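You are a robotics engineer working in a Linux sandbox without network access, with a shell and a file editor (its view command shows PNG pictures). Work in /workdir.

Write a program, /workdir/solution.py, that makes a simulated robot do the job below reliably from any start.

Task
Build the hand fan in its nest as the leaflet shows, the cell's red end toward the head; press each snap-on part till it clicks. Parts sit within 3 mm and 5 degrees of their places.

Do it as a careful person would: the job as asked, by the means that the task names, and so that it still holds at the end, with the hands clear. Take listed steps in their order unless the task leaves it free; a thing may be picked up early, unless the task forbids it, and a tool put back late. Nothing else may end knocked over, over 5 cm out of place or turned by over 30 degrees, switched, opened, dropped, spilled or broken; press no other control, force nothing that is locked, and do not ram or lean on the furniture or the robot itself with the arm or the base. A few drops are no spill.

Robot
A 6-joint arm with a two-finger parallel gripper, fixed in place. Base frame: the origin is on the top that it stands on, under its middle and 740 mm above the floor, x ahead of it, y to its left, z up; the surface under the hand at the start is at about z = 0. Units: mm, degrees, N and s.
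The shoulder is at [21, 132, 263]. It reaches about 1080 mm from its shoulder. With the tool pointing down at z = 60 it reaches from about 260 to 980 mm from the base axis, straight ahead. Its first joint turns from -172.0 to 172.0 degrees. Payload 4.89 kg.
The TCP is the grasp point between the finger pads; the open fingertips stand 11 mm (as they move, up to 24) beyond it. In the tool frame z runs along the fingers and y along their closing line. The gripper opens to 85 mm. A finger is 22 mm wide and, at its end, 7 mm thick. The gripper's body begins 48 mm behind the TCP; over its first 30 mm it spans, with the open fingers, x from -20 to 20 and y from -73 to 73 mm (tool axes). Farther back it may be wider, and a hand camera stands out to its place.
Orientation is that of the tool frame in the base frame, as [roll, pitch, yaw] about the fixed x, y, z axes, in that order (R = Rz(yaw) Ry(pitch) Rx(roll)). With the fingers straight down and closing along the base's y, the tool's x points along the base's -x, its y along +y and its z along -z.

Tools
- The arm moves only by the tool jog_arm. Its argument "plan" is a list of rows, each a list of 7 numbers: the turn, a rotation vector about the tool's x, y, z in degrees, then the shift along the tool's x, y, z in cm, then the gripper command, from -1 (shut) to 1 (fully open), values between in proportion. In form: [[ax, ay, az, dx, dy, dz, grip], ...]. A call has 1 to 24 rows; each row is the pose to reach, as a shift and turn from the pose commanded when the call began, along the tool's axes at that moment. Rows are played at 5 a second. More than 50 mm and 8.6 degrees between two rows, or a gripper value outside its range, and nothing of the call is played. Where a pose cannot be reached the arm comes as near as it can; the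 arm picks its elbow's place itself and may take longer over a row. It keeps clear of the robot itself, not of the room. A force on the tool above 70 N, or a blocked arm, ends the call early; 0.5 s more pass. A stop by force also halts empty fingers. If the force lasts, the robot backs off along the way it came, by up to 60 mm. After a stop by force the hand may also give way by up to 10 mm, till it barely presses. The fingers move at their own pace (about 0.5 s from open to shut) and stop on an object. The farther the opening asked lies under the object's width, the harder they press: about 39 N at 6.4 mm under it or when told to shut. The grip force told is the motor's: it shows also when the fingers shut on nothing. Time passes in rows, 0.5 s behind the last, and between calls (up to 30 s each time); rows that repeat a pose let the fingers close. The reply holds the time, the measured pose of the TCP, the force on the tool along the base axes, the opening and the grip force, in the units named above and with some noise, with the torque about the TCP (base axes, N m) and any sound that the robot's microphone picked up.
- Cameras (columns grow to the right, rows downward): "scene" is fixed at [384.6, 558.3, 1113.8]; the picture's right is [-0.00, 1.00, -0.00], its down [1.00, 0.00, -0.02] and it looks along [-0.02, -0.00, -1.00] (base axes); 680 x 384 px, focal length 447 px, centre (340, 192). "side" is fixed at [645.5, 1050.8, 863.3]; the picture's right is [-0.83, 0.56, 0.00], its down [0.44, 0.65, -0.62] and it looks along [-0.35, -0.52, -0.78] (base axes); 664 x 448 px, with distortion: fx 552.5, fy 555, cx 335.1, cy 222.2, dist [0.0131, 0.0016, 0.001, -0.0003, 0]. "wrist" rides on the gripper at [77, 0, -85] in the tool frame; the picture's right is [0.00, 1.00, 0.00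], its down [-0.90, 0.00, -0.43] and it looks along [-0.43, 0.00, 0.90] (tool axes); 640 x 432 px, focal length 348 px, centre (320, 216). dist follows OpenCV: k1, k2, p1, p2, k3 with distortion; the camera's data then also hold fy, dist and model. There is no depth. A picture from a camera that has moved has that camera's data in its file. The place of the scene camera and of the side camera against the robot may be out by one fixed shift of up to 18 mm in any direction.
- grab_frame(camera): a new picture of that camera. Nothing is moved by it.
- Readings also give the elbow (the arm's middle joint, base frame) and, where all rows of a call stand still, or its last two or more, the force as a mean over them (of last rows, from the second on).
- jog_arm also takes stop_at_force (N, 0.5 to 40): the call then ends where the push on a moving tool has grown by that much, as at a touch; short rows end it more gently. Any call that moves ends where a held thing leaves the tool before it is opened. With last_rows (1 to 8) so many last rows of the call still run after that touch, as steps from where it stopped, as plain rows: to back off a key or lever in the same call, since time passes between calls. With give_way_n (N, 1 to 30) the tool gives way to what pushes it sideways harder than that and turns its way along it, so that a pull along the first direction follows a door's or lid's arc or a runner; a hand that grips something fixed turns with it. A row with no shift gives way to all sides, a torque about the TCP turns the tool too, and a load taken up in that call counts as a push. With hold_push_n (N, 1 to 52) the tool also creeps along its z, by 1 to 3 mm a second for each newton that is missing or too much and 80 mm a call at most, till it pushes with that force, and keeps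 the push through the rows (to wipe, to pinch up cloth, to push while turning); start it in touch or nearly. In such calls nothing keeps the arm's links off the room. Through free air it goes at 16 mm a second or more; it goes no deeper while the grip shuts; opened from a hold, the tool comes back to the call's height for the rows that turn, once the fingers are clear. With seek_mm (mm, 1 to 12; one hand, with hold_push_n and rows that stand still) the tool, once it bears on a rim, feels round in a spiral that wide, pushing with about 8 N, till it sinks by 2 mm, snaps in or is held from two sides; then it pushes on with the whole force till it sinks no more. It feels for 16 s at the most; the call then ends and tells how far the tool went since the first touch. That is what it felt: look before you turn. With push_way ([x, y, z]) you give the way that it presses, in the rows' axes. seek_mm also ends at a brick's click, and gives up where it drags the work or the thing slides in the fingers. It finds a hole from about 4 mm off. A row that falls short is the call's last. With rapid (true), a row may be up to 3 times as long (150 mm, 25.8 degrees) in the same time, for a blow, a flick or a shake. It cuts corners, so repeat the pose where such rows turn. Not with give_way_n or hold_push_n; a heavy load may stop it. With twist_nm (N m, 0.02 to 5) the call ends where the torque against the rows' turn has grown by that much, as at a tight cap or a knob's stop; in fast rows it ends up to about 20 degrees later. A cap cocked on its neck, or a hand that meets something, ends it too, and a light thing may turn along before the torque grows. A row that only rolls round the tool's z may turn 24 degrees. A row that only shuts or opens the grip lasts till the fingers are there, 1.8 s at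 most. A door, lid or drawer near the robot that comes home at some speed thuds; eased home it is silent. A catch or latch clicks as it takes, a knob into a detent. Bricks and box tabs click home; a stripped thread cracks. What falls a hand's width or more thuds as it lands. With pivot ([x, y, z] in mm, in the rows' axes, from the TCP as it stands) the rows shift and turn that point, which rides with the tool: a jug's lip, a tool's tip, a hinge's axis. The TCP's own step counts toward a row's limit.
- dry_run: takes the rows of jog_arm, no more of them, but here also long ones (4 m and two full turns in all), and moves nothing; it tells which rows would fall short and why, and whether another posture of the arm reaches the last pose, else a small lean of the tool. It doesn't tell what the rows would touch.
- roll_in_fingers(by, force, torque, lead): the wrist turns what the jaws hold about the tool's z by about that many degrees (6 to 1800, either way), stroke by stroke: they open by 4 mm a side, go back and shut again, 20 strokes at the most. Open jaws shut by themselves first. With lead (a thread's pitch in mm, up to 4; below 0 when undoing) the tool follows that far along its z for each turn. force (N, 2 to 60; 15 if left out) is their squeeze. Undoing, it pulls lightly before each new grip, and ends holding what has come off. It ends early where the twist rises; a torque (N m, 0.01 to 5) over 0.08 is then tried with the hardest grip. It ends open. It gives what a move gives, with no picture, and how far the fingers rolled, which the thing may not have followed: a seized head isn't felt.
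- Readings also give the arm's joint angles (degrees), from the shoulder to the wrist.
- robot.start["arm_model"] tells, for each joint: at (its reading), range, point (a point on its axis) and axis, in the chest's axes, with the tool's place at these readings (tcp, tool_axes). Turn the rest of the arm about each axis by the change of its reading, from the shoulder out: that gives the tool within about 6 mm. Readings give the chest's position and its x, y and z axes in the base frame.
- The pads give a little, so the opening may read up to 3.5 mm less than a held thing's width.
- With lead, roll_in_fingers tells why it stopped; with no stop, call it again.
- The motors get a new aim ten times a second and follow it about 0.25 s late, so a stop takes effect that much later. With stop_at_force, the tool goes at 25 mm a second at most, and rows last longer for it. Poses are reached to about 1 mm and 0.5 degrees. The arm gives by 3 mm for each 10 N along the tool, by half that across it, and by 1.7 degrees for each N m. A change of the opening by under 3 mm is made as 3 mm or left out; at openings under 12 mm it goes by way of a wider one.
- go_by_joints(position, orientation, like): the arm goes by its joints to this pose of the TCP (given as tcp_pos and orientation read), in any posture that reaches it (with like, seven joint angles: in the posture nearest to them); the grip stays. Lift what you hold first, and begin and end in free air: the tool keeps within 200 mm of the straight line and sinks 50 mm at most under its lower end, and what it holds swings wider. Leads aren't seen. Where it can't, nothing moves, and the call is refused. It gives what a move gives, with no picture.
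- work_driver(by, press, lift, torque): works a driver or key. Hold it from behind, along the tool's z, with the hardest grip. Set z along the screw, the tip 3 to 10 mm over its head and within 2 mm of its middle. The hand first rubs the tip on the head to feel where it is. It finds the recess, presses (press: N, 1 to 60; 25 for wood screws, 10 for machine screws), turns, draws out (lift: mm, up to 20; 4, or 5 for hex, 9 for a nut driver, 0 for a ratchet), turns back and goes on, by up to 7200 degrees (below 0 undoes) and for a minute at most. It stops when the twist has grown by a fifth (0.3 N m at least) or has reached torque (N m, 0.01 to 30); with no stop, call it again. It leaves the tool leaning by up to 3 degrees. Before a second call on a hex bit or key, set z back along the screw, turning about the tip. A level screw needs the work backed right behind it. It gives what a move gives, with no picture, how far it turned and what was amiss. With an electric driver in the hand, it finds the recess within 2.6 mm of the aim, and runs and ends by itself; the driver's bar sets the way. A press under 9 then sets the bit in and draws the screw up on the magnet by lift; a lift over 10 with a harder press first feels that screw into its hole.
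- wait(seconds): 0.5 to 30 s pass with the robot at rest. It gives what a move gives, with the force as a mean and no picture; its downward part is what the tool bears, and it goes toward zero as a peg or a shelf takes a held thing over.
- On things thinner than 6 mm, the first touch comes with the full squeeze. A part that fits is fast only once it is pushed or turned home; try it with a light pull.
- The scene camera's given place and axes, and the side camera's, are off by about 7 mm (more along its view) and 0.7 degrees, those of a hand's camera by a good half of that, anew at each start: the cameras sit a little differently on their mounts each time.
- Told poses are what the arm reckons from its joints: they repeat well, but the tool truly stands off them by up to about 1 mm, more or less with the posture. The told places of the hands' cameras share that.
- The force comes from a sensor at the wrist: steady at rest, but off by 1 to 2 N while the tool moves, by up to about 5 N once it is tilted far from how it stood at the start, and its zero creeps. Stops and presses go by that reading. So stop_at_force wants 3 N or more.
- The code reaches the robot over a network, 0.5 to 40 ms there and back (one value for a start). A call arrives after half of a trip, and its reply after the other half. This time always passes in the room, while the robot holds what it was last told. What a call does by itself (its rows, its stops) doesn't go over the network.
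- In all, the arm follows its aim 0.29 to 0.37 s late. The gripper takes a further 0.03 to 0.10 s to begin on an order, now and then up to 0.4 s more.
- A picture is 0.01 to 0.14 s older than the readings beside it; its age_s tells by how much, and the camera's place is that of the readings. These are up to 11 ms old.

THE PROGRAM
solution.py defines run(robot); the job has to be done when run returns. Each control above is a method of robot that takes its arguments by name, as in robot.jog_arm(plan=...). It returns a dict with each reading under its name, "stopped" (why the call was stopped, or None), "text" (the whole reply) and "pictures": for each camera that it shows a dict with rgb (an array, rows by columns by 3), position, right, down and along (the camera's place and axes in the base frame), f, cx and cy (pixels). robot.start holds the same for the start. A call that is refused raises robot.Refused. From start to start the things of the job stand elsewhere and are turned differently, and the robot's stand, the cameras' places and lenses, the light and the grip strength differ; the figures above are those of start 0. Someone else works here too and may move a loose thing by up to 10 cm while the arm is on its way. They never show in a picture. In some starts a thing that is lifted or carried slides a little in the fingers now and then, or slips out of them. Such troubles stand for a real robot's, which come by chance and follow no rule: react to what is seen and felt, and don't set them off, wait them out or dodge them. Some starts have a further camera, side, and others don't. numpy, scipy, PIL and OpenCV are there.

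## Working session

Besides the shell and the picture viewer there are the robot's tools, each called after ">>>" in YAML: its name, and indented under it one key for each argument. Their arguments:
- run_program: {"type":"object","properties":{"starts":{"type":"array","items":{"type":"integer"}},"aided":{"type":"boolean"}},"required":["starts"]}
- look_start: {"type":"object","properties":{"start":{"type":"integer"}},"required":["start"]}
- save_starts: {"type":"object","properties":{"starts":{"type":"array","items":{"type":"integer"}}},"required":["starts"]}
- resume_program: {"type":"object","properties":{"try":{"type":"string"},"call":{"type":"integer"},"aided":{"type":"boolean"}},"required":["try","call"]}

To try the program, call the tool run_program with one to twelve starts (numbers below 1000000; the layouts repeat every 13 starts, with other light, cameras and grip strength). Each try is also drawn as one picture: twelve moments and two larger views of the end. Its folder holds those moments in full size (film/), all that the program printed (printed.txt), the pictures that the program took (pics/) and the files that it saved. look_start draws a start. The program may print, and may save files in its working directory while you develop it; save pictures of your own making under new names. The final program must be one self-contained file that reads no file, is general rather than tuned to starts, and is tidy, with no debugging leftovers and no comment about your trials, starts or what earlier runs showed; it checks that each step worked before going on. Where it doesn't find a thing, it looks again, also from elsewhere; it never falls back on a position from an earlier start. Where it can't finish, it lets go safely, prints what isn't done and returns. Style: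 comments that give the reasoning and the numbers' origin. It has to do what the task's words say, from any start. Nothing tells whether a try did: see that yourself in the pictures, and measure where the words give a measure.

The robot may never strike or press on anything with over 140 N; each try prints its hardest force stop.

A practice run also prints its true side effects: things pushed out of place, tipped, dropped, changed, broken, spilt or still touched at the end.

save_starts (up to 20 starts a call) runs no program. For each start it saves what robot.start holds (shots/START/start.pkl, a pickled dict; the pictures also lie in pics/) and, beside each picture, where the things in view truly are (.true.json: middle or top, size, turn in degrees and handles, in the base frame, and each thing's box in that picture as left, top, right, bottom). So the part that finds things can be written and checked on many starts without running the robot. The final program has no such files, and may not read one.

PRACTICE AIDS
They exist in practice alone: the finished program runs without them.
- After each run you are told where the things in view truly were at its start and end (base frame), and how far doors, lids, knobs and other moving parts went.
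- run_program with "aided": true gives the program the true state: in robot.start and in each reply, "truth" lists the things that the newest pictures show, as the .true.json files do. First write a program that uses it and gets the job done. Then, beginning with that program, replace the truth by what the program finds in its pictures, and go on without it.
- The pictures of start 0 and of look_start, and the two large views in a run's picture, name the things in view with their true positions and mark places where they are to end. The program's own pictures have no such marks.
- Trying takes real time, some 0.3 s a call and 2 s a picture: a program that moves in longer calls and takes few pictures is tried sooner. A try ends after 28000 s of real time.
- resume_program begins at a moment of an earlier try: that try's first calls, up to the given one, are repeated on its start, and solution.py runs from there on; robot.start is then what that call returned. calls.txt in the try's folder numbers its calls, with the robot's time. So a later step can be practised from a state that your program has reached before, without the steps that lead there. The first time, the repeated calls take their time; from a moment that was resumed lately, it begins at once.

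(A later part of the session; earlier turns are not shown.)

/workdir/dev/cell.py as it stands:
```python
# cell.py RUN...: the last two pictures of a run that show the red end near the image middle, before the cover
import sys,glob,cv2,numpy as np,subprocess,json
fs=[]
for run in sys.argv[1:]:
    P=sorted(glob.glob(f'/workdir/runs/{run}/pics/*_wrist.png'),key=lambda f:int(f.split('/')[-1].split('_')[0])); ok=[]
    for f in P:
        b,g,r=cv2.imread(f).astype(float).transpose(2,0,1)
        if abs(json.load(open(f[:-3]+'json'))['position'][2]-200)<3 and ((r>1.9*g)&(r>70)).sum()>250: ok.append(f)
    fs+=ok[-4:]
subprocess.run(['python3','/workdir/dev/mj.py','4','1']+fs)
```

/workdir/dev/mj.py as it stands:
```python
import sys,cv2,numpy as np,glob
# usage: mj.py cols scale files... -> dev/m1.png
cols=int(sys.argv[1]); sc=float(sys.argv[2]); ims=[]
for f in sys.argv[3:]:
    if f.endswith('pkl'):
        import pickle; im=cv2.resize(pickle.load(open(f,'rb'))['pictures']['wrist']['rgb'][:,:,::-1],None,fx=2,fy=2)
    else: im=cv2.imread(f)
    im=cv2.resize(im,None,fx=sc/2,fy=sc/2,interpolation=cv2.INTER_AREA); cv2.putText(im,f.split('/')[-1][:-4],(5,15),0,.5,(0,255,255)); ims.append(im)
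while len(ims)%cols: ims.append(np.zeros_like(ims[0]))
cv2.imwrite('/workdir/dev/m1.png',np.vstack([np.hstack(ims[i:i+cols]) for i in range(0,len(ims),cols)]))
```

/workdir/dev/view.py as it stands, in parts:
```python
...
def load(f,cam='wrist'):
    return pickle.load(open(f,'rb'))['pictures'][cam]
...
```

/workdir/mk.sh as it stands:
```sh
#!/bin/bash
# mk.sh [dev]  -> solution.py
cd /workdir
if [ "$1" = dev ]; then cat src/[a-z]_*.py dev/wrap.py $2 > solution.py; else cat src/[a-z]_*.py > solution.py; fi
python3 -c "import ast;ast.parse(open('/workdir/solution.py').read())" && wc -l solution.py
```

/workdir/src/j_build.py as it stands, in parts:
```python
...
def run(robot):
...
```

>>> run_program:
  starts: [403,404,405,406,407,408]

```text
start 403: the program ran to its end; ended at 823 s after 628 calls; force stops 0; side effects: none; picture: runs/078_start403/film.png
truly, at the start (base frame, mm): rear shell middle [218.0, 358.0, 24.0], turned -29.0 degrees; circuit board middle [423.0, 613.0, 3.0], turned 177.0 degrees; fan motor middle [415.0, 485.0, 12.0], turned 98.0 degrees; small rotor middle [395.0, 196.0, 8.0], turned 158.0 degrees; battery cell middle [304.0, 720.0, 15.0], turned 99.0 degrees; handle cover middle [198.0, 677.0, 10.0], turned 91.0 degrees; speed knob middle [217.0, 937.0, 5.0], turned 101.0 degrees; tail loop middle [326.0, 49.0, 12.0], turned 68.0 degrees; front guard middle [77.0, 749.0, 7.0], turned 120.0 degrees; hub cap middle [204.0, 764.0, 5.0], turned 63.0 degrees; hand fan leaflet middle [-29.0, 456.0, 133.0], turned 82.0 degrees
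truly, at the end (base frame, mm): rear shell middle [217.0, 500.0, 33.0], turned 90.0 degrees; circuit board middle [226.0, 500.0, 35.0], turned 90.0 degrees; fan motor middle [170.0, 500.0, 29.0], turned 99.0 degrees; small rotor middle [169.0, 500.0, 41.0], turned 118.0 degrees; battery cell middle [267.0, 500.0, 34.0], turned 90.0 degrees; handle cover middle [261.0, 500.0, 45.0], turned 90.0 degrees; speed knob middle [241.0, 500.0, 54.0], turned 101.0 degrees; tail loop middle [317.0, 500.0, 36.0], turned 90.0 degrees; front guard middle [170.0, 500.0, 57.0], turned 120.0 degrees; hub cap middle [170.0, 500.0, 60.0], turned 63.0 degrees; shell rest middle [249.0, 330.0, 8.0], turned 90.0 degrees; hand fan leaflet middle [-29.0, 456.0, 133.0], turned 82.0 degrees; cell holder middle [307.0, 697.0, 7.0], turned 99.0 degrees
board: the board lies the other way round
The fan is built.

start 404: the program ran to its end; ended at 916 s after 639 calls; force stops 0; side effects: none; picture: runs/078_start404/film.png
truly, at the start (base frame, mm): rear shell middle [405.0, -42.0, 23.0], turned -69.0 degrees; circuit board middle [777.0, -448.0, 3.0], turned 113.0 degrees; fan motor middle [352.0, 98.0, 12.0], turned -170.0 degrees; small rotor middle [198.0, 54.0, 8.0], turned 135.0 degrees; battery cell middle [653.0, -418.0, 15.0], turned -57.0 degrees; handle cover middle [681.0, -296.0, 10.0], turned -121.0 degrees; speed knob middle [839.0, -423.0, 5.0], turned -144.0 degrees; tail loop middle [380.0, -298.0, 12.0], turned -138.0 degrees; front guard middle [426.0, -411.0, 6.0], turned 59.0 degrees; hub cap middle [747.0, -210.0, 5.0], turned -102.0 degrees; hand fan leaflet middle [787.0, 7.0, 133.0], turned -46.0 degrees; shell rest middle [404.0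, -108.0, 8.0], turned -15.0 degrees
truly, at the end (base frame, mm): rear shell middle [589.0, -189.0, 33.0], turned -45.0 degrees; circuit board middle [582.0, -195.0, 35.0], turned -45.0 degrees; fan motor middle [622.0, -155.0, 29.0], turned 55.0 degrees; small rotor middle [622.0, -154.0, 41.0], turned 13.0 degrees; battery cell middle [554.0, -224.0, 33.0], turned -45.0 degrees; handle cover middle [558.0, -220.0, 45.0], turned -45.0 degrees; speed knob middle [572.0, -205.0, 54.0], turned 80.0 degrees; tail loop middle [518.0, -259.0, 35.0], turned -45.0 degrees; front guard middle [622.0, -155.0, 57.0], turned -136.0 degrees; hub cap middle [622.0, -155.0, 60.0], turned 122.0 degrees; shell rest middle [404.0, -108.0, 8.0], turned -15.0 degrees; cell holder middle [641.0, -399.0, 7.0], turned -57.0 degrees; hand fan leaflet middle [787.0, 7.0, 133.0], turned -46.0 degrees
guard: the guard is no longer where it was seen
The fan is built.

start 405: the program ran to its end; ended at 1141 s after 749 calls; force stops 0; side effects: none; picture: runs/078_start405/film.png
truly, at the start (base frame, mm): rear shell middle [318.0, 385.0, 23.0], turned -162.0 degrees; circuit board middle [348.0, 723.0, 3.0], turned -71.0 degrees; fan motor middle [475.0, 202.0, 12.0], turned 19.0 degrees; small rotor middle [243.0, 206.0, 8.0], turned 116.0 degrees; battery cell middle [280.0, 683.0, 15.0], turned 90.0 degrees; handle cover middle [176.0, 667.0, 10.0], turned -77.0 degrees; speed knob middle [93.0, 616.0, 5.0], turned -37.0 degrees; tail loop middle [125.0, 188.0, 12.0], turned -83.0 degrees; front guard middle [40.0, 772.0, 7.0], turned -161.0 degrees; hub cap middle [186.0, 802.0, 5.0], turned 7.0 degrees; hand fan leaflet middle [-62.0, 453.0, 133.0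], turned 84.0 degrees
truly, at the end (base frame, mm): rear shell middle [167.0, 500.0, 33.0], turned 90.0 degrees; circuit board middle [176.0, 500.0, 35.0], turned 90.0 degrees; fan motor middle [120.0, 500.0, 29.0], turned -3.0 degrees; small rotor middle [119.0, 501.0, 41.0], turned 61.0 degrees; battery cell middle [217.0, 500.0, 33.0], turned 90.0 degrees; handle cover middle [211.0, 500.0, 45.0], turned 90.0 degrees; speed knob middle [191.0, 500.0, 54.0], turned -37.0 degrees; tail loop middle [267.0, 500.0, 36.0], turned 90.0 degrees; front guard middle [120.0, 500.0, 57.0], turned -161.0 degrees; hub cap middle [120.0, 500.0, 60.0], turned 6.0 degrees; shell rest middle [199.0, 330.0, 8.0], turned 90.0 degrees; hand fan leaflet middle [-62.0, 453.0, 133.0], turned 84.0 degrees; cell holder middle [279.0, 660.0, 7.0], turned 90.0 degrees
motor: the motor is no longer where it was seen
cell: the cell is no longer where it was seen
The fan is built.

start 406: the program ran to its end; ended at 915 s after 649 calls; force stops 0; side effects: none; picture: runs/078_start406/film.png
truly, at the start (base frame, mm): rear shell middle [249.0, -405.0, 26.0], turned -40.0 degrees; circuit board middle [172.0, -837.0, 3.0], turned -90.0 degrees; fan motor middle [323.0, -218.0, 12.0], turned 59.0 degrees; small rotor middle [274.0, -110.0, 8.0], turned 131.0 degrees; battery cell middle [171.0, -677.0, 15.0], turned -104.0 degrees; handle cover middle [331.0, -647.0, 10.0], turned 74.0 degrees; speed knob middle [434.0, -714.0, 5.0], turned -39.0 degrees; tail loop middle [190.0, -144.0, 12.0], turned -155.0 degrees; front guard middle [372.0, -800.0, 6.0], turned 98.0 degrees; hub cap middle [272.0, -831.0, 5.0], turned -145.0 degrees; shell rest middle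 [301.0, -330.0, 8.0], turned -90.0 degrees; hand fan leaflet middle [560.0, -440.0, 133.0], turned -84.0 degrees
truly, at the end (base frame, mm): rear shell middle [332.0, -500.0, 33.0], turned -90.0 degrees; circuit board middle [323.0, -500.0, 35.0], turned -90.0 degrees; fan motor middle [380.0, -500.0, 29.0], turned -122.0 degrees; small rotor middle [380.0, -499.0, 41.0], turned -33.0 degrees; battery cell middle [283.0, -500.0, 33.0], turned -91.0 degrees; handle cover middle [289.0, -500.0, 45.0], turned -90.0 degrees; speed knob middle [309.0, -500.0, 54.0], turned 141.0 degrees; tail loop middle [233.0, -500.0, 35.0], turned -90.0 degrees; front guard middle [380.0, -500.0, 57.0], turned -83.0 degrees; hub cap middle [380.0, -500.0, 60.0], turned 34.0 degrees; shell rest middle [301.0, -330.0, 8.0], turned -90.0 degrees; cell holder middle [177.0, -655.0, 7.0], turned -104.0 degrees; hand fan leaflet middle [560.0, -440.0, 133.0], turned -84.0 degrees
board: the board lies the other way round
cell: the cell has slid in the fingers
The fan is built.

start 407: the program ran to its end; ended at 717 s after 574 calls; force stops 0; side effects: none; picture: runs/078_start407/film.png
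truly, at the start (base frame, mm): rear shell middle [179.0, 393.0, 24.0], turned 85.0 degrees; circuit board middle [231.0, 768.0, 3.0], turned 88.0 degrees; fan motor middle [422.0, 623.0, 12.0], turned -30.0 degrees; small rotor middle [168.0, 267.0, 8.0], turned 84.0 degrees; battery cell middle [345.0, 734.0, 15.0], turned 97.0 degrees; handle cover middle [132.0, 698.0, 10.0], turned 98.0 degrees; speed knob middle [398.0, 843.0, 5.0], turned -32.0 degrees; tail loop middle [400.0, 307.0, 12.0], turned -49.0 degrees; front guard middle [148.0, 858.0, 7.0], turned 176.0 degrees; hub cap middle [480.0, 600.0, 5.0], turned 44.0 degrees; shell rest middle [246.0, 396.0, 8.0], turned 96.0 degrees; cell holder middle [348.0, 712.0, 7.0], turned 97.0 degrees; hand fan leaflet middle [-53.0, 547.0, 133.0], turned 89.0 degrees
truly, at the end (base frame, mm): rear shell middle [217.0, 550.0, 33.0], turned 90.0 degrees; circuit board middle [226.0, 550.0, 35.0], turned 90.0 degrees; fan motor middle [170.0, 550.0, 29.0], turned -30.0 degrees; small rotor middle [169.0, 550.0, 41.0], turned 76.0 degrees; battery cell middle [267.0, 550.0, 33.0], turned 90.0 degrees; handle cover middle [261.0, 550.0, 45.0], turned 90.0 degrees; speed knob middle [241.0, 550.0, 54.0], turned -31.0 degrees; tail loop middle [317.0, 550.0, 36.0], turned 90.0 degrees; front guard middle [170.0, 550.0, 57.0], turned 177.0 degrees; hub cap middle [170.0, 550.0, 60.0], turned 44.0 degrees; shell rest middle [246.0, 396.0, 8.0], turned 96.0 degrees; cell holder middle [349.0, 712.0, 7.0], turned 97.0 degrees; hand fan leaflet middle [-53.0, 547.0, 133.0], turned 89.0 degrees
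The fan is built.

start 408: the program ran to its end; ended at 832 s after 617 calls; force stops 0; side effects: none; picture: runs/078_start408/film.png
truly, at the start (base frame, mm): rear shell middle [112.0, 382.0, 24.0], turned 89.0 degrees; circuit board middle [143.0, 862.0, 3.0], turned 144.0 degrees; fan motor middle [361.0, 528.0, 12.0], turned -139.0 degrees; small rotor middle [386.0, 437.0, 8.0], turned 120.0 degrees; battery cell middle [286.0, 759.0, 15.0], turned 97.0 degrees; handle cover middle [237.0, 915.0, 10.0], turned 9.0 degrees; speed knob middle [203.0, 706.0, 5.0], turned -162.0 degrees; tail loop middle [238.0, 182.0, 12.0], turned -83.0 degrees; front guard middle [97.0, 707.0, 7.0], turned -23.0 degrees; hub cap middle [416.0, 703.0, 5.0], turned 179.0 degrees; cell holder middle [289.0, 737.0, 7.0], turned 97.0 degrees; hand fan leaflet middle [-98.0, 471.0, 133.0], turned 92.0 degrees; shell rest middle [201.0, 351.0, 8.0], turned 93.0 degrees
truly, at the end (base frame, mm): rear shell middle [167.0, 550.0, 33.0], turned 90.0 degrees; circuit board middle [176.0, 550.0, 35.0], turned 90.0 degrees; fan motor middle [120.0, 550.0, 29.0], turned -139.0 degrees; small rotor middle [119.0, 551.0, 41.0], turned 61.0 degrees; battery cell middle [217.0, 550.0, 34.0], turned 90.0 degrees; handle cover middle [211.0, 550.0, 45.0], turned 90.0 degrees; speed knob middle [191.0, 550.0, 54.0], turned -162.0 degrees; tail loop middle [267.0, 550.0, 36.0], turned 90.0 degrees; front guard middle [120.0, 550.0, 57.0], turned -22.0 degrees; hub cap middle [120.0, 550.0, 60.0], turned 179.0 degrees; shell rest middle [201.0, 351.0, 8.0], turned 93.0 degrees; hand fan leaflet middle [-98.0, 471.0, 133.0], turned 92.0 degrees; cell holder middle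 [289.0, 737.0, 7.0], turned 98.0 degrees
board: the board lies the other way round
The fan is built.
```

>>> run_program:
  starts: [409,410,411,412,413,414]

```text
start 409: the program ran to its end; ended at 816 s after 610 calls; force stops 0; side effects: none; picture: runs/079_start409/film.png
truly, at the start (base frame, mm): rear shell middle [378.0, 543.0, 22.0], turned -60.0 degrees; circuit board middle [418.0, 398.0, 3.0], turned 79.0 degrees; fan motor middle [113.0, 437.0, 12.0], turned -13.0 degrees; small rotor middle [437.0, 321.0, 8.0], turned 3.0 degrees; battery cell middle [389.0, 730.0, 15.0], turned 55.0 degrees; handle cover middle [154.0, 691.0, 10.0], turned 67.0 degrees; speed knob middle [235.0, 682.0, 5.0], turned -47.0 degrees; tail loop middle [315.0, 144.0, 12.0], turned -17.0 degrees; front guard middle [211.0, 826.0, 6.0], turned -21.0 degrees; hub cap middle [514.0, 880.0, 5.0], turned -56.0 degrees
truly, at the end (base frame, mm): rear shell middle [217.0, 550.0, 33.0], turned 90.0 degrees; circuit board middle [226.0, 550.0, 35.0], turned 90.0 degrees; fan motor middle [169.0, 550.0, 29.0], turned -179.0 degrees; small rotor middle [169.0, 551.0, 41.0], turned 4.0 degrees; battery cell middle [266.0, 550.0, 33.0], turned 90.0 degrees; handle cover middle [260.0, 550.0, 45.0], turned 90.0 degrees; speed knob middle [240.0, 550.0, 54.0], turned -48.0 degrees; tail loop middle [316.0, 550.0, 35.0], turned 90.0 degrees; front guard middle [169.0, 550.0, 57.0], turned -21.0 degrees; hub cap middle [169.0, 550.0, 60.0], turned -56.0 degrees; shell rest middle [248.0, 380.0, 8.0], turned 90.0 degrees; hand fan leaflet middle [-33.0, 546.0, 133.0], turned 88.0 degrees; cell holder middle [376.0, 711.0, 7.0], turned 55.0 degrees
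motor: the motor is no longer where it was seen
The fan is built.

start 410: the program ran to its end; ended at 1670 s after 1068 calls; force stops 0; side effects: none; picture: runs/079_start410/film.png
truly, at the start (base frame, mm): rear shell middle [333.0, 343.0, 20.0], turned -95.0 degrees; circuit board middle [67.0, 780.0, 3.0], turned -6.0 degrees; fan motor middle [292.0, 452.0, 12.0], turned -39.0 degrees; small rotor middle [220.0, 119.0, 8.0], turned -60.0 degrees; battery cell middle [223.0, 790.0, 15.0], turned 93.0 degrees; handle cover middle [351.0, 826.0, 10.0], turned -95.0 degrees; speed knob middle [405.0, 773.0, 5.0], turned 122.0 degrees; tail loop middle [128.0, 267.0, 12.0], turned -25.0 degrees; front guard middle [67.0, 689.0, 7.0], turned 68.0 degrees; hub cap middle [279.0, 596.0, 5.0], turned -54.0 degrees; shell rest middle [149.0, 380.0, 8.0], turned 90.0 degrees
truly, at the end (base frame, mm): rear shell middle [117.0, 550.0, 33.0], turned 90.0 degrees; circuit board middle [126.0, 550.0, 35.0], turned 90.0 degrees; fan motor middle [70.0, 550.0, 29.0], turned -38.0 degrees; small rotor middle [71.0, 550.0, 41.0], turned -99.0 degrees; battery cell middle [167.0, 550.0, 33.0], turned 90.0 degrees; handle cover middle [161.0, 550.0, 45.0], turned 90.0 degrees; speed knob middle [141.0, 550.0, 54.0], turned 121.0 degrees; tail loop middle [217.0, 550.0, 36.0], turned 89.0 degrees; front guard middle [70.0, 550.0, 57.0], turned 68.0 degrees; hub cap middle [70.0, 550.0, 60.0], turned 122.0 degrees; shell rest middle [149.0, 380.0, 8.0], turned 90.0 degrees; hand fan leaflet middle [-134.0, 481.0, 133.0], turned 87.0 degrees; cell holder middle [225.0, 767.0, 7.0], turned 93.0 degrees
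board: stopped in row 2: the held thing left the tool; the commanded pose is now the measured one
cell: the cell does not go in
cell: the cell is no longer where it was seen
cap: the cap is no longer where it was seen
The fan is built.

start 411: the program ran to its end; ended at 711 s after 572 calls; force stops 0; side effects: none; picture: runs/079_start411/film.png
truly, at the start (base frame, mm): rear shell middle [171.0, -619.0, 23.0], turned 163.0 degrees; circuit board middle [425.0, -523.0, 3.0], turned 165.0 degrees; fan motor middle [291.0, -893.0, 12.0], turned -67.0 degrees; small rotor middle [451.0, -609.0, 8.0], turned -73.0 degrees; battery cell middle [343.0, -248.0, 15.0], turned 60.0 degrees; handle cover middle [487.0, -227.0, 10.0], turned -165.0 degrees; speed knob middle [225.0, -319.0, 5.0], turned -8.0 degrees; tail loop middle [235.0, -809.0, 12.0], turned 121.0 degrees; front guard middle [394.0, -83.0, 6.0], turned 171.0 degrees; hub cap middle [167.0, -314.0, 5.0], turned 129.0 degrees; cell holder middle [332.0, -267.0, 7.0], turned 60.0 degrees
truly, at the end (base frame, mm): rear shell middle [217.0, -450.0, 33.0], turned 90.0 degrees; circuit board middle [226.0, -450.0, 35.0], turned 90.0 degrees; fan motor middle [169.0, -450.0, 29.0], turned -64.0 degrees; small rotor middle [170.0, -449.0, 41.0], turned -68.0 degrees; battery cell middle [266.0, -450.0, 33.0], turned 90.0 degrees; handle cover middle [260.0, -450.0, 45.0], turned 90.0 degrees; speed knob middle [240.0, -450.0, 54.0], turned -8.0 degrees; tail loop middle [316.0, -450.0, 35.0], turned 90.0 degrees; front guard middle [169.0, -450.0, 57.0], turned 171.0 degrees; hub cap middle [169.0, -450.0, 60.0], turned 127.0 degrees; cell holder middle [332.0, -268.0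, 7.0], turned 60.0 degrees; shell rest middle [248.0, -620.0, 8.0], turned 90.0 degrees; hand fan leaflet middle [9.0, -591.0, 133.0], turned 89.0 degrees
The fan is built.

start 412: the program ran to its end; ended at 828 s after 637 calls; force stops 0; side effects: none; picture: runs/079_start412/film.png
truly, at the start (base frame, mm): rear shell middle [621.0, -167.0, 27.0], turned 42.0 degrees; circuit board middle [483.0, -133.0, 3.0], turned -119.0 degrees; fan motor middle [873.0, -167.0, 12.0], turned -1.0 degrees; small rotor middle [964.0, -357.0, 8.0], turned -58.0 degrees; battery cell middle [291.0, -286.0, 15.0], turned 177.0 degrees; handle cover middle [311.0, -201.0, 10.0], turned -78.0 degrees; speed knob middle [398.0, -339.0, 5.0], turned -147.0 degrees; tail loop middle [799.0, -206.0, 12.0], turned 56.0 degrees; front guard middle [389.0, -413.0, 7.0], turned 175.0 degrees; hub cap middle [390.0, 14.0, 5.0], turned 21.0 degrees; hand fan leaflet middle [488.0, -576.0, 133.0], turned 179.0 degrees; cell holder middle [313.0, -287.0, 7.0], turned 177.0 degrees
truly, at the end (base frame, mm): rear shell middle [499.0, -332.0, 33.0], turned -180.0 degrees; circuit board middle [498.0, -323.0, 35.0], turned -180.0 degrees; fan motor middle [499.0, -379.0, 29.0], turned 90.0 degrees; small rotor middle [499.0, -379.0, 41.0], turned 22.0 degrees; battery cell middle [498.0, -282.0, 34.0], turned -179.0 degrees; handle cover middle [498.0, -289.0, 45.0], turned -180.0 degrees; speed knob middle [499.0, -309.0, 54.0], turned -55.0 degrees; tail loop middle [498.0, -232.0, 36.0], turned -180.0 degrees; front guard middle [499.0, -379.0, 57.0], turned -95.0 degrees; hub cap middle [499.0, -379.0, 60.0], turned 112.0 degrees; shell rest middle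 [659.0, -249.0, 8.0], turned -173.0 degrees; cell holder middle [313.0, -287.0, 7.0], turned 177.0 degrees; hand fan leaflet middle [488.0, -576.0, 133.0], turned 179.0 degrees
The fan is built.

start 413: the program ran to its end; ended at 852 s after 601 calls; force stops 0; side effects: none; picture: runs/079_start413/film.png
truly, at the start (base frame, mm): rear shell middle [429.0, -58.0, 28.0], turned -26.0 degrees; circuit board middle [776.0, -136.0, 3.0], turned 116.0 degrees; fan motor middle [336.0, -273.0, 12.0], turned 51.0 degrees; small rotor middle [215.0, 66.0, 8.0], turned 111.0 degrees; battery cell middle [718.0, -108.0, 15.0], turned -6.0 degrees; handle cover middle [686.0, 54.0, 10.0], turned 123.0 degrees; speed knob middle [703.0, -12.0, 5.0], turned 36.0 degrees; tail loop middle [296.0, -131.0, 12.0], turned -95.0 degrees; front guard middle [674.0, -292.0, 6.0], turned -83.0 degrees; hub cap middle [866.0, -123.0, 5.0], turned -49.0 degrees; cell holder middle [695.0, -105.0, 7.0], turned -6.0 degrees; shell rest middle [380.0, -49.0, 8.0], turned 0.0 degrees; hand fan leaflet middle [530.0, 235.0, 133.0], turned 1.0 degrees
truly, at the end (base frame, mm): rear shell middle [550.0, -18.0, 33.0], turned 0.0 degrees; circuit board middle [550.0, -26.0, 35.0], turned 0.0 degrees; fan motor middle [550.0, 30.0, 29.0], turned -39.0 degrees; small rotor middle [550.0, 31.0, 41.0], turned -14.0 degrees; battery cell middle [550.0, -67.0, 33.0], turned 0.0 degrees; handle cover middle [550.0, -61.0, 45.0], turned 0.0 degrees; speed knob middle [550.0, -41.0, 54.0], turned -69.0 degrees; tail loop middle [550.0, -117.0, 35.0], turned 0.0 degrees; front guard middle [550.0, 30.0, 57.0], turned -173.0 degrees; hub cap middle [550.0, 30.0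, 60.0], turned -140.0 degrees; shell rest middle [380.0, -49.0, 8.0], turned 0.0 degrees; cell holder middle [695.0, -105.0, 7.0], turned -6.0 degrees; hand fan leaflet middle [530.0, 235.0, 133.0], turned 1.0 degrees
board: the board lies the other way round
The fan is built.

start 414: the program ran to its end; ended at 951 s after 687 calls; force stops 0; side effects: none; picture: runs/079_start414/film.png
truly, at the start (base frame, mm): rear shell middle [588.0, -129.0, 22.0], turned -10.0 degrees; circuit board middle [85.0, -228.0, 3.0], turned -89.0 degrees; fan motor middle [799.0, -167.0, 12.0], turned 121.0 degrees; small rotor middle [798.0, -243.0, 8.0], turned 7.0 degrees; battery cell middle [326.0, -191.0, 15.0], turned 172.0 degrees; handle cover middle [247.0, -220.0, 10.0], turned 0.0 degrees; speed knob middle [413.0, -390.0, 5.0], turned 144.0 degrees; tail loop middle [753.0, -111.0, 12.0], turned 149.0 degrees; front guard middle [302.0, -361.0, 7.0], turned -124.0 degrees; hub cap middle [174.0, -328.0, 5.0], turned 143.0 degrees; cell holder middle [348.0, -194.0, 7.0], turned 172.0 degrees; shell rest middle [670.0, -301.0, 8.0], turned 180.0 degrees
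truly, at the end (base frame, mm): rear shell middle [500.0, -332.0, 33.0], turned -180.0 degrees; fan motor middle [500.0, -380.0, 29.0], turned -88.0 degrees; small rotor middle [500.0, -381.0, 41.0], turned 166.0 degrees; battery cell middle [500.0, -283.0, 33.0], turned -180.0 degrees; handle cover middle [500.0, -289.0, 45.0], turned -180.0 degrees; speed knob middle [500.0, -309.0, 54.0], turned -126.0 degrees; tail loop middle [500.0, -233.0, 36.0], turned 180.0 degrees; front guard middle [500.0, -380.0, 57.0], turned -34.0 degrees; hub cap middle [500.0, -380.0, 60.0], turned -126.0 degrees; cell holder middle [348.0, -194.0, 7.0], turned 172.0 degrees; shell rest middle [670.0, -301.0, 8.0], turned 180.0 degrees; hand fan leaflet middle [566.0, -562.0, 133.0], turned -175.0 degrees
motor: the motor has slid in the fingers
rotor: the rotor is no longer where it was seen
board: stopped in row 17: the held thing left the tool; the commanded pose is now the measured one
The fan is built.
```

```bash
cd /workdir; python3 dev/cell.py 079_start414 079_start410; ls runs/079_start414 runs/079_start414/film | tr '\n' ' '
```

```text
runs/079_start414: calls.txt film film.png pics printed.txt solution.py  runs/079_start414/film: 00_0s.png 01_27s.png 02_84s.png 03_107s.png 04_160s.png 05_200s.png 06_292s.png 07_368s.png 08_541s.png 09_673s.png 10_879s.png 11_951s.png 
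```

View /workdir/dev/m1.png

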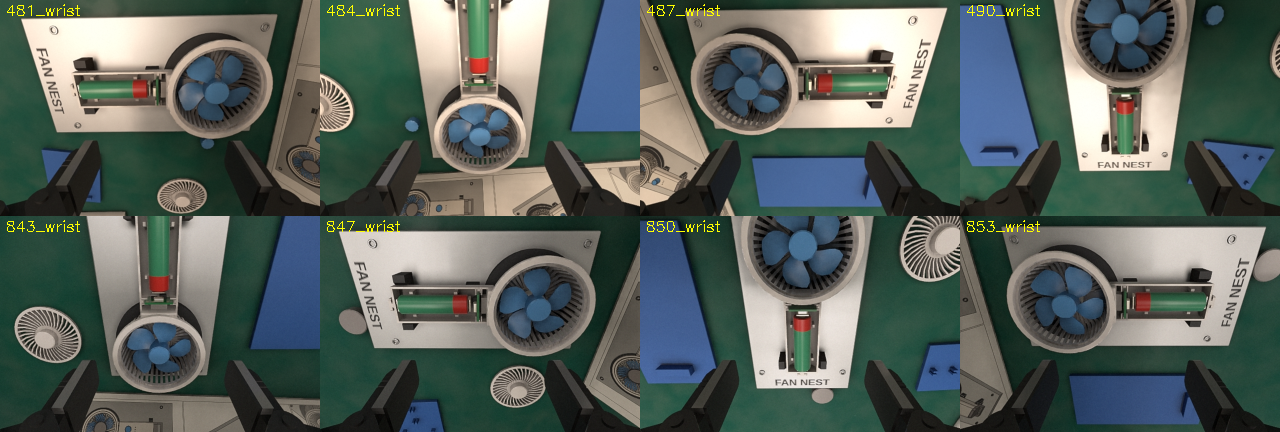

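View /workdir/runs/079_start414/film.png

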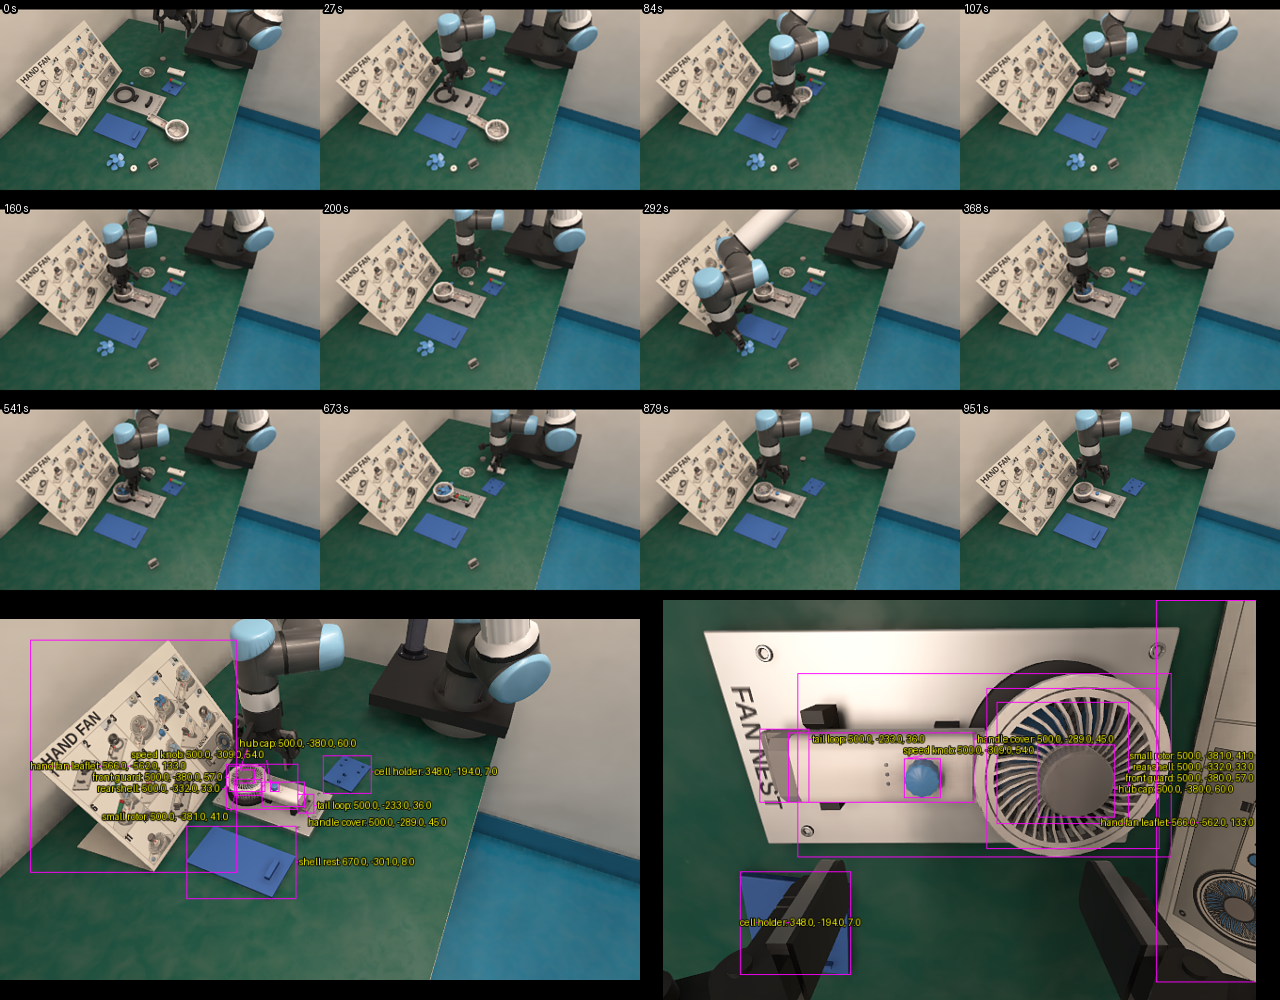

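```bash
cd /workdir; cat > dev/t61.py <<'E'
import json,cv2,numpy as np
def crop(run,n,P):
    f=f'/workdir/runs/{run}/pics/{n}_wrist.png'; im=cv2.imread(f); j=json.load(open(f[:-3]+'json'))
    d=np.array(P)-j['position']; z=d@j['along']; u=(j['cx']+j['f']*(d@j['right'])/z, j['cy']+j['f']*(d@j['down'])/z)
    c=cv2.resize(cv2.getRectSubPix(im,(110,110),u),(320,320),interpolation=cv2.INTER_CUBIC); cv2.putText(c,f'{run[-3:]} {n}',(5,15),0,.5,(0,255,255)); return c
a=[crop('079_start414',n,(500,-324,38)) for n in (481,484,487,490)]
b=[crop('079_start410',n,(126,550,38)) for n in (847,843,853,850)]
cv2.imwrite('/workdir/dev/m1.png',np.vstack([np.hstack(a),np.hstack(b)]))
E
python3 dev/t61.py; cat runs/079_start414/printed.txt; grep -c . runs/079_start414/calls.txt
```

```text
motor: the motor has slid in the fingers
rotor: the rotor is no longer where it was seen
board: stopped in row 17: the held thing left the tool; the commanded pose is now the measured one
The fan is built.
687
```

View /workdir/dev/m1.png

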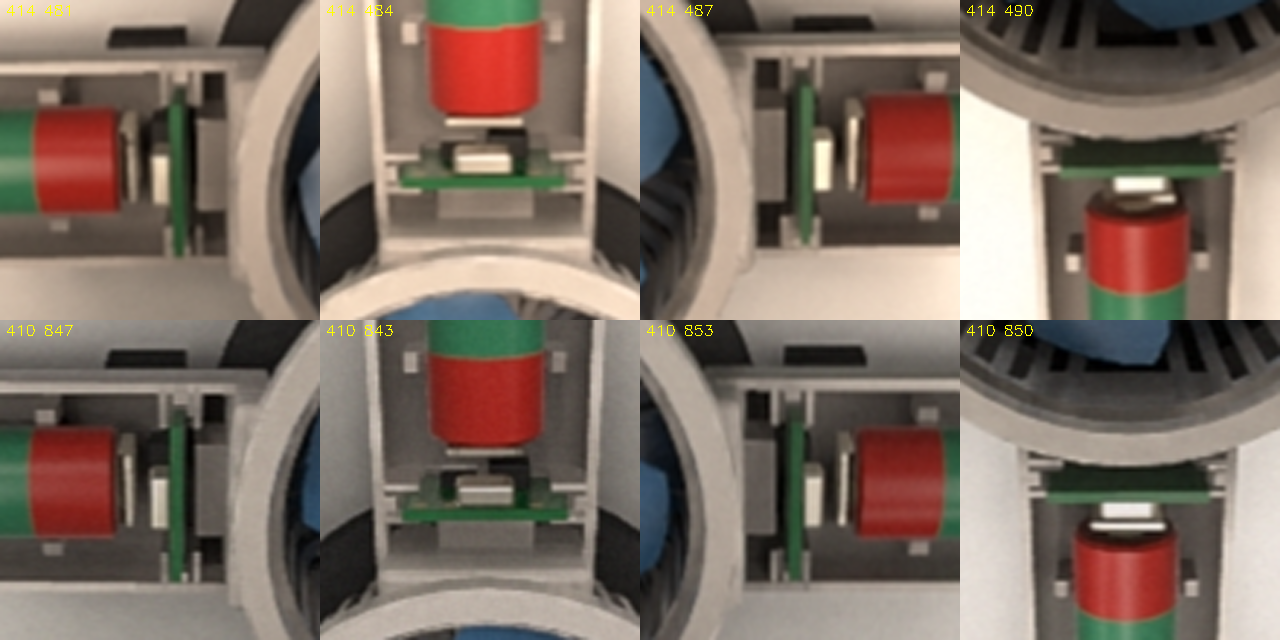

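```bash
cd /workdir; printf 'def run(robot):\n    pass\n' > solution.py
```

```text
(no output)
```

>>> resume_program:
  try: "079_start414"
  call: 490

```text
start 414: the program ran to its end; ended at 719 s after 0 calls; force stops 0; side effects: none; picture: runs/080_start414/film.png
truly, at the start (base frame, mm): rear shell middle [588.0, -129.0, 22.0], turned -10.0 degrees; circuit board middle [85.0, -228.0, 3.0], turned -89.0 degrees; fan motor middle [799.0, -167.0, 12.0], turned 121.0 degrees; small rotor middle [798.0, -243.0, 8.0], turned 7.0 degrees; battery cell middle [326.0, -191.0, 15.0], turned 172.0 degrees; handle cover middle [247.0, -220.0, 10.0], turned 0.0 degrees; speed knob middle [413.0, -390.0, 5.0], turned 144.0 degrees; tail loop middle [753.0, -111.0, 12.0], turned 149.0 degrees; front guard middle [302.0, -361.0, 7.0], turned -124.0 degrees; hub cap middle [174.0, -328.0, 5.0], turned 143.0 degrees; cell holder middle [348.0, -194.0, 7.0], turned 172.0 degrees; shell rest middle [670.0, -301.0, 8.0], turned 180.0 degrees
truly, at the end (base frame, mm): rear shell middle [500.0, -332.0, 33.0], turned -180.0 degrees; fan motor middle [500.0, -380.0, 29.0], turned -89.0 degrees; small rotor middle [500.0, -381.0, 41.0], turned 166.0 degrees; battery cell middle [500.0, -283.0, 33.0], turned -180.0 degrees; handle cover middle [500.0, -289.0, 45.0], turned 180.0 degrees; speed knob middle [413.0, -390.0, 5.0], turned 144.0 degrees; tail loop middle [753.0, -111.0, 12.0], turned 149.0 degrees; front guard middle [302.0, -361.0, 7.0], turned -124.0 degrees; hub cap middle [174.0, -328.0, 5.0], turned 143.0 degrees; shell rest middle [670.0, -301.0, 8.0], turned 180.0 degrees; hand fan leaflet middle [566.0, -562.0, 133.0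], turned -175.0 degrees; cell holder middle [348.0, -194.0, 7.0], turned 172.0 degrees
```

```bash
cd /workdir; ./mk.sh; md5sum solution.py old/solution_final.py
```

```text
1942 solution.py
773035c0b4e0bae8ad65c8fda3749085  solution.py
773035c0b4e0bae8ad65c8fda3749085  old/solution_final.py
```

```bash
cd /workdir; grep grab_frame runs/079_start414/calls.txt | awk '$2>520 && $2<700' | tr '\n' ';'; cat runs/079_start414/pics/490_wrist.json | head -c 600
```

```text
335 526.5 s grab_frame;338 529.8 s grab_frame;343 537.0 s grab_frame;367 561.1 s grab_frame;370 565.0 s grab_frame;373 569.0 s grab_frame;376 572.9 s grab_frame;379 574.9 s grab_frame;382 578.9 s grab_frame;385 582.8 s grab_frame;388 586.7 s grab_frame;392 594.4 s grab_frame;395 597.8 s grab_frame;400 604.4 s grab_frame;416 621.9 s grab_frame;419 625.9 s grab_frame;422 629.8 s grab_frame;425 633.8 s grab_frame;438 651.8 s grab_frame;441 655.7 s grab_frame;444 659.7 s grab_frame;447 663.6 s grab_frame;450 667.1 s grab_frame;453 670.4 s grab_frame;460 686.3 s grab_frame;{"position": [501.0, -382.7, 200.3], "right": [-0.9999, 0.0161, -0.0], "down": [0.0145, 0.9031, 0.429], "along": [0.0069, 0.429, -0.9033], "f": 347.6, "cx": 320.0, "cy": 216.0, "age_s": 0.095}
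```

```bash
cd /workdir; printf 'def run(robot):\n    pass\n' > solution.py
```

```text
(no output)
```

>>> resume_program:
  try: "079_start414"
  call: 447

```text
start 414: the program ran to its end; ended at 664 s after 0 calls; force stops 0; side effects: none; picture: runs/081_start414/film.png
truly, at the start (base frame, mm): rear shell middle [588.0, -129.0, 22.0], turned -10.0 degrees; circuit board middle [85.0, -228.0, 3.0], turned -89.0 degrees; fan motor middle [799.0, -167.0, 12.0], turned 121.0 degrees; small rotor middle [798.0, -243.0, 8.0], turned 7.0 degrees; battery cell middle [326.0, -191.0, 15.0], turned 172.0 degrees; handle cover middle [247.0, -220.0, 10.0], turned 0.0 degrees; speed knob middle [413.0, -390.0, 5.0], turned 144.0 degrees; tail loop middle [753.0, -111.0, 12.0], turned 149.0 degrees; front guard middle [302.0, -361.0, 7.0], turned -124.0 degrees; hub cap middle [174.0, -328.0, 5.0], turned 143.0 degrees; cell holder middle [348.0, -194.0, 7.0], turned 172.0 degrees; shell rest middle [670.0, -301.0, 8.0], turned 180.0 degrees
truly, at the end (base frame, mm): rear shell middle [500.0, -332.0, 33.0], turned -180.0 degrees; circuit board middle [500.0, -324.0, 35.0], turned -180.0 degrees; fan motor middle [500.0, -380.0, 29.0], turned -88.0 degrees; small rotor middle [500.0, -381.0, 41.0], turned 166.0 degrees; battery cell middle [500.0, -283.0, 33.0], turned -180.0 degrees; handle cover middle [247.0, -220.0, 10.0], turned 0.0 degrees; speed knob middle [413.0, -390.0, 5.0], turned 144.0 degrees; tail loop middle [753.0, -111.0, 12.0], turned 149.0 degrees; front guard middle [302.0, -361.0, 7.0], turned -124.0 degrees; hub cap middle [174.0, -328.0, 5.0], turned 143.0 degrees; shell rest middle [670.0, -301.0, 8.0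], turned 180.0 degrees; cell holder middle [348.0, -194.0, 7.0], turned 172.0 degrees; hand fan leaflet middle [566.0, -562.0, 133.0], turned -175.0 degrees
```

```bash
cd /workdir; ./mk.sh; md5sum solution.py old/solution_final.py
```

```text
1942 solution.py
773035c0b4e0bae8ad65c8fda3749085  solution.py
773035c0b4e0bae8ad65c8fda3749085  old/solution_final.py
```

```bash
cd /workdir; md5sum solution.py
```

```text
773035c0b4e0bae8ad65c8fda3749085  solution.py
```

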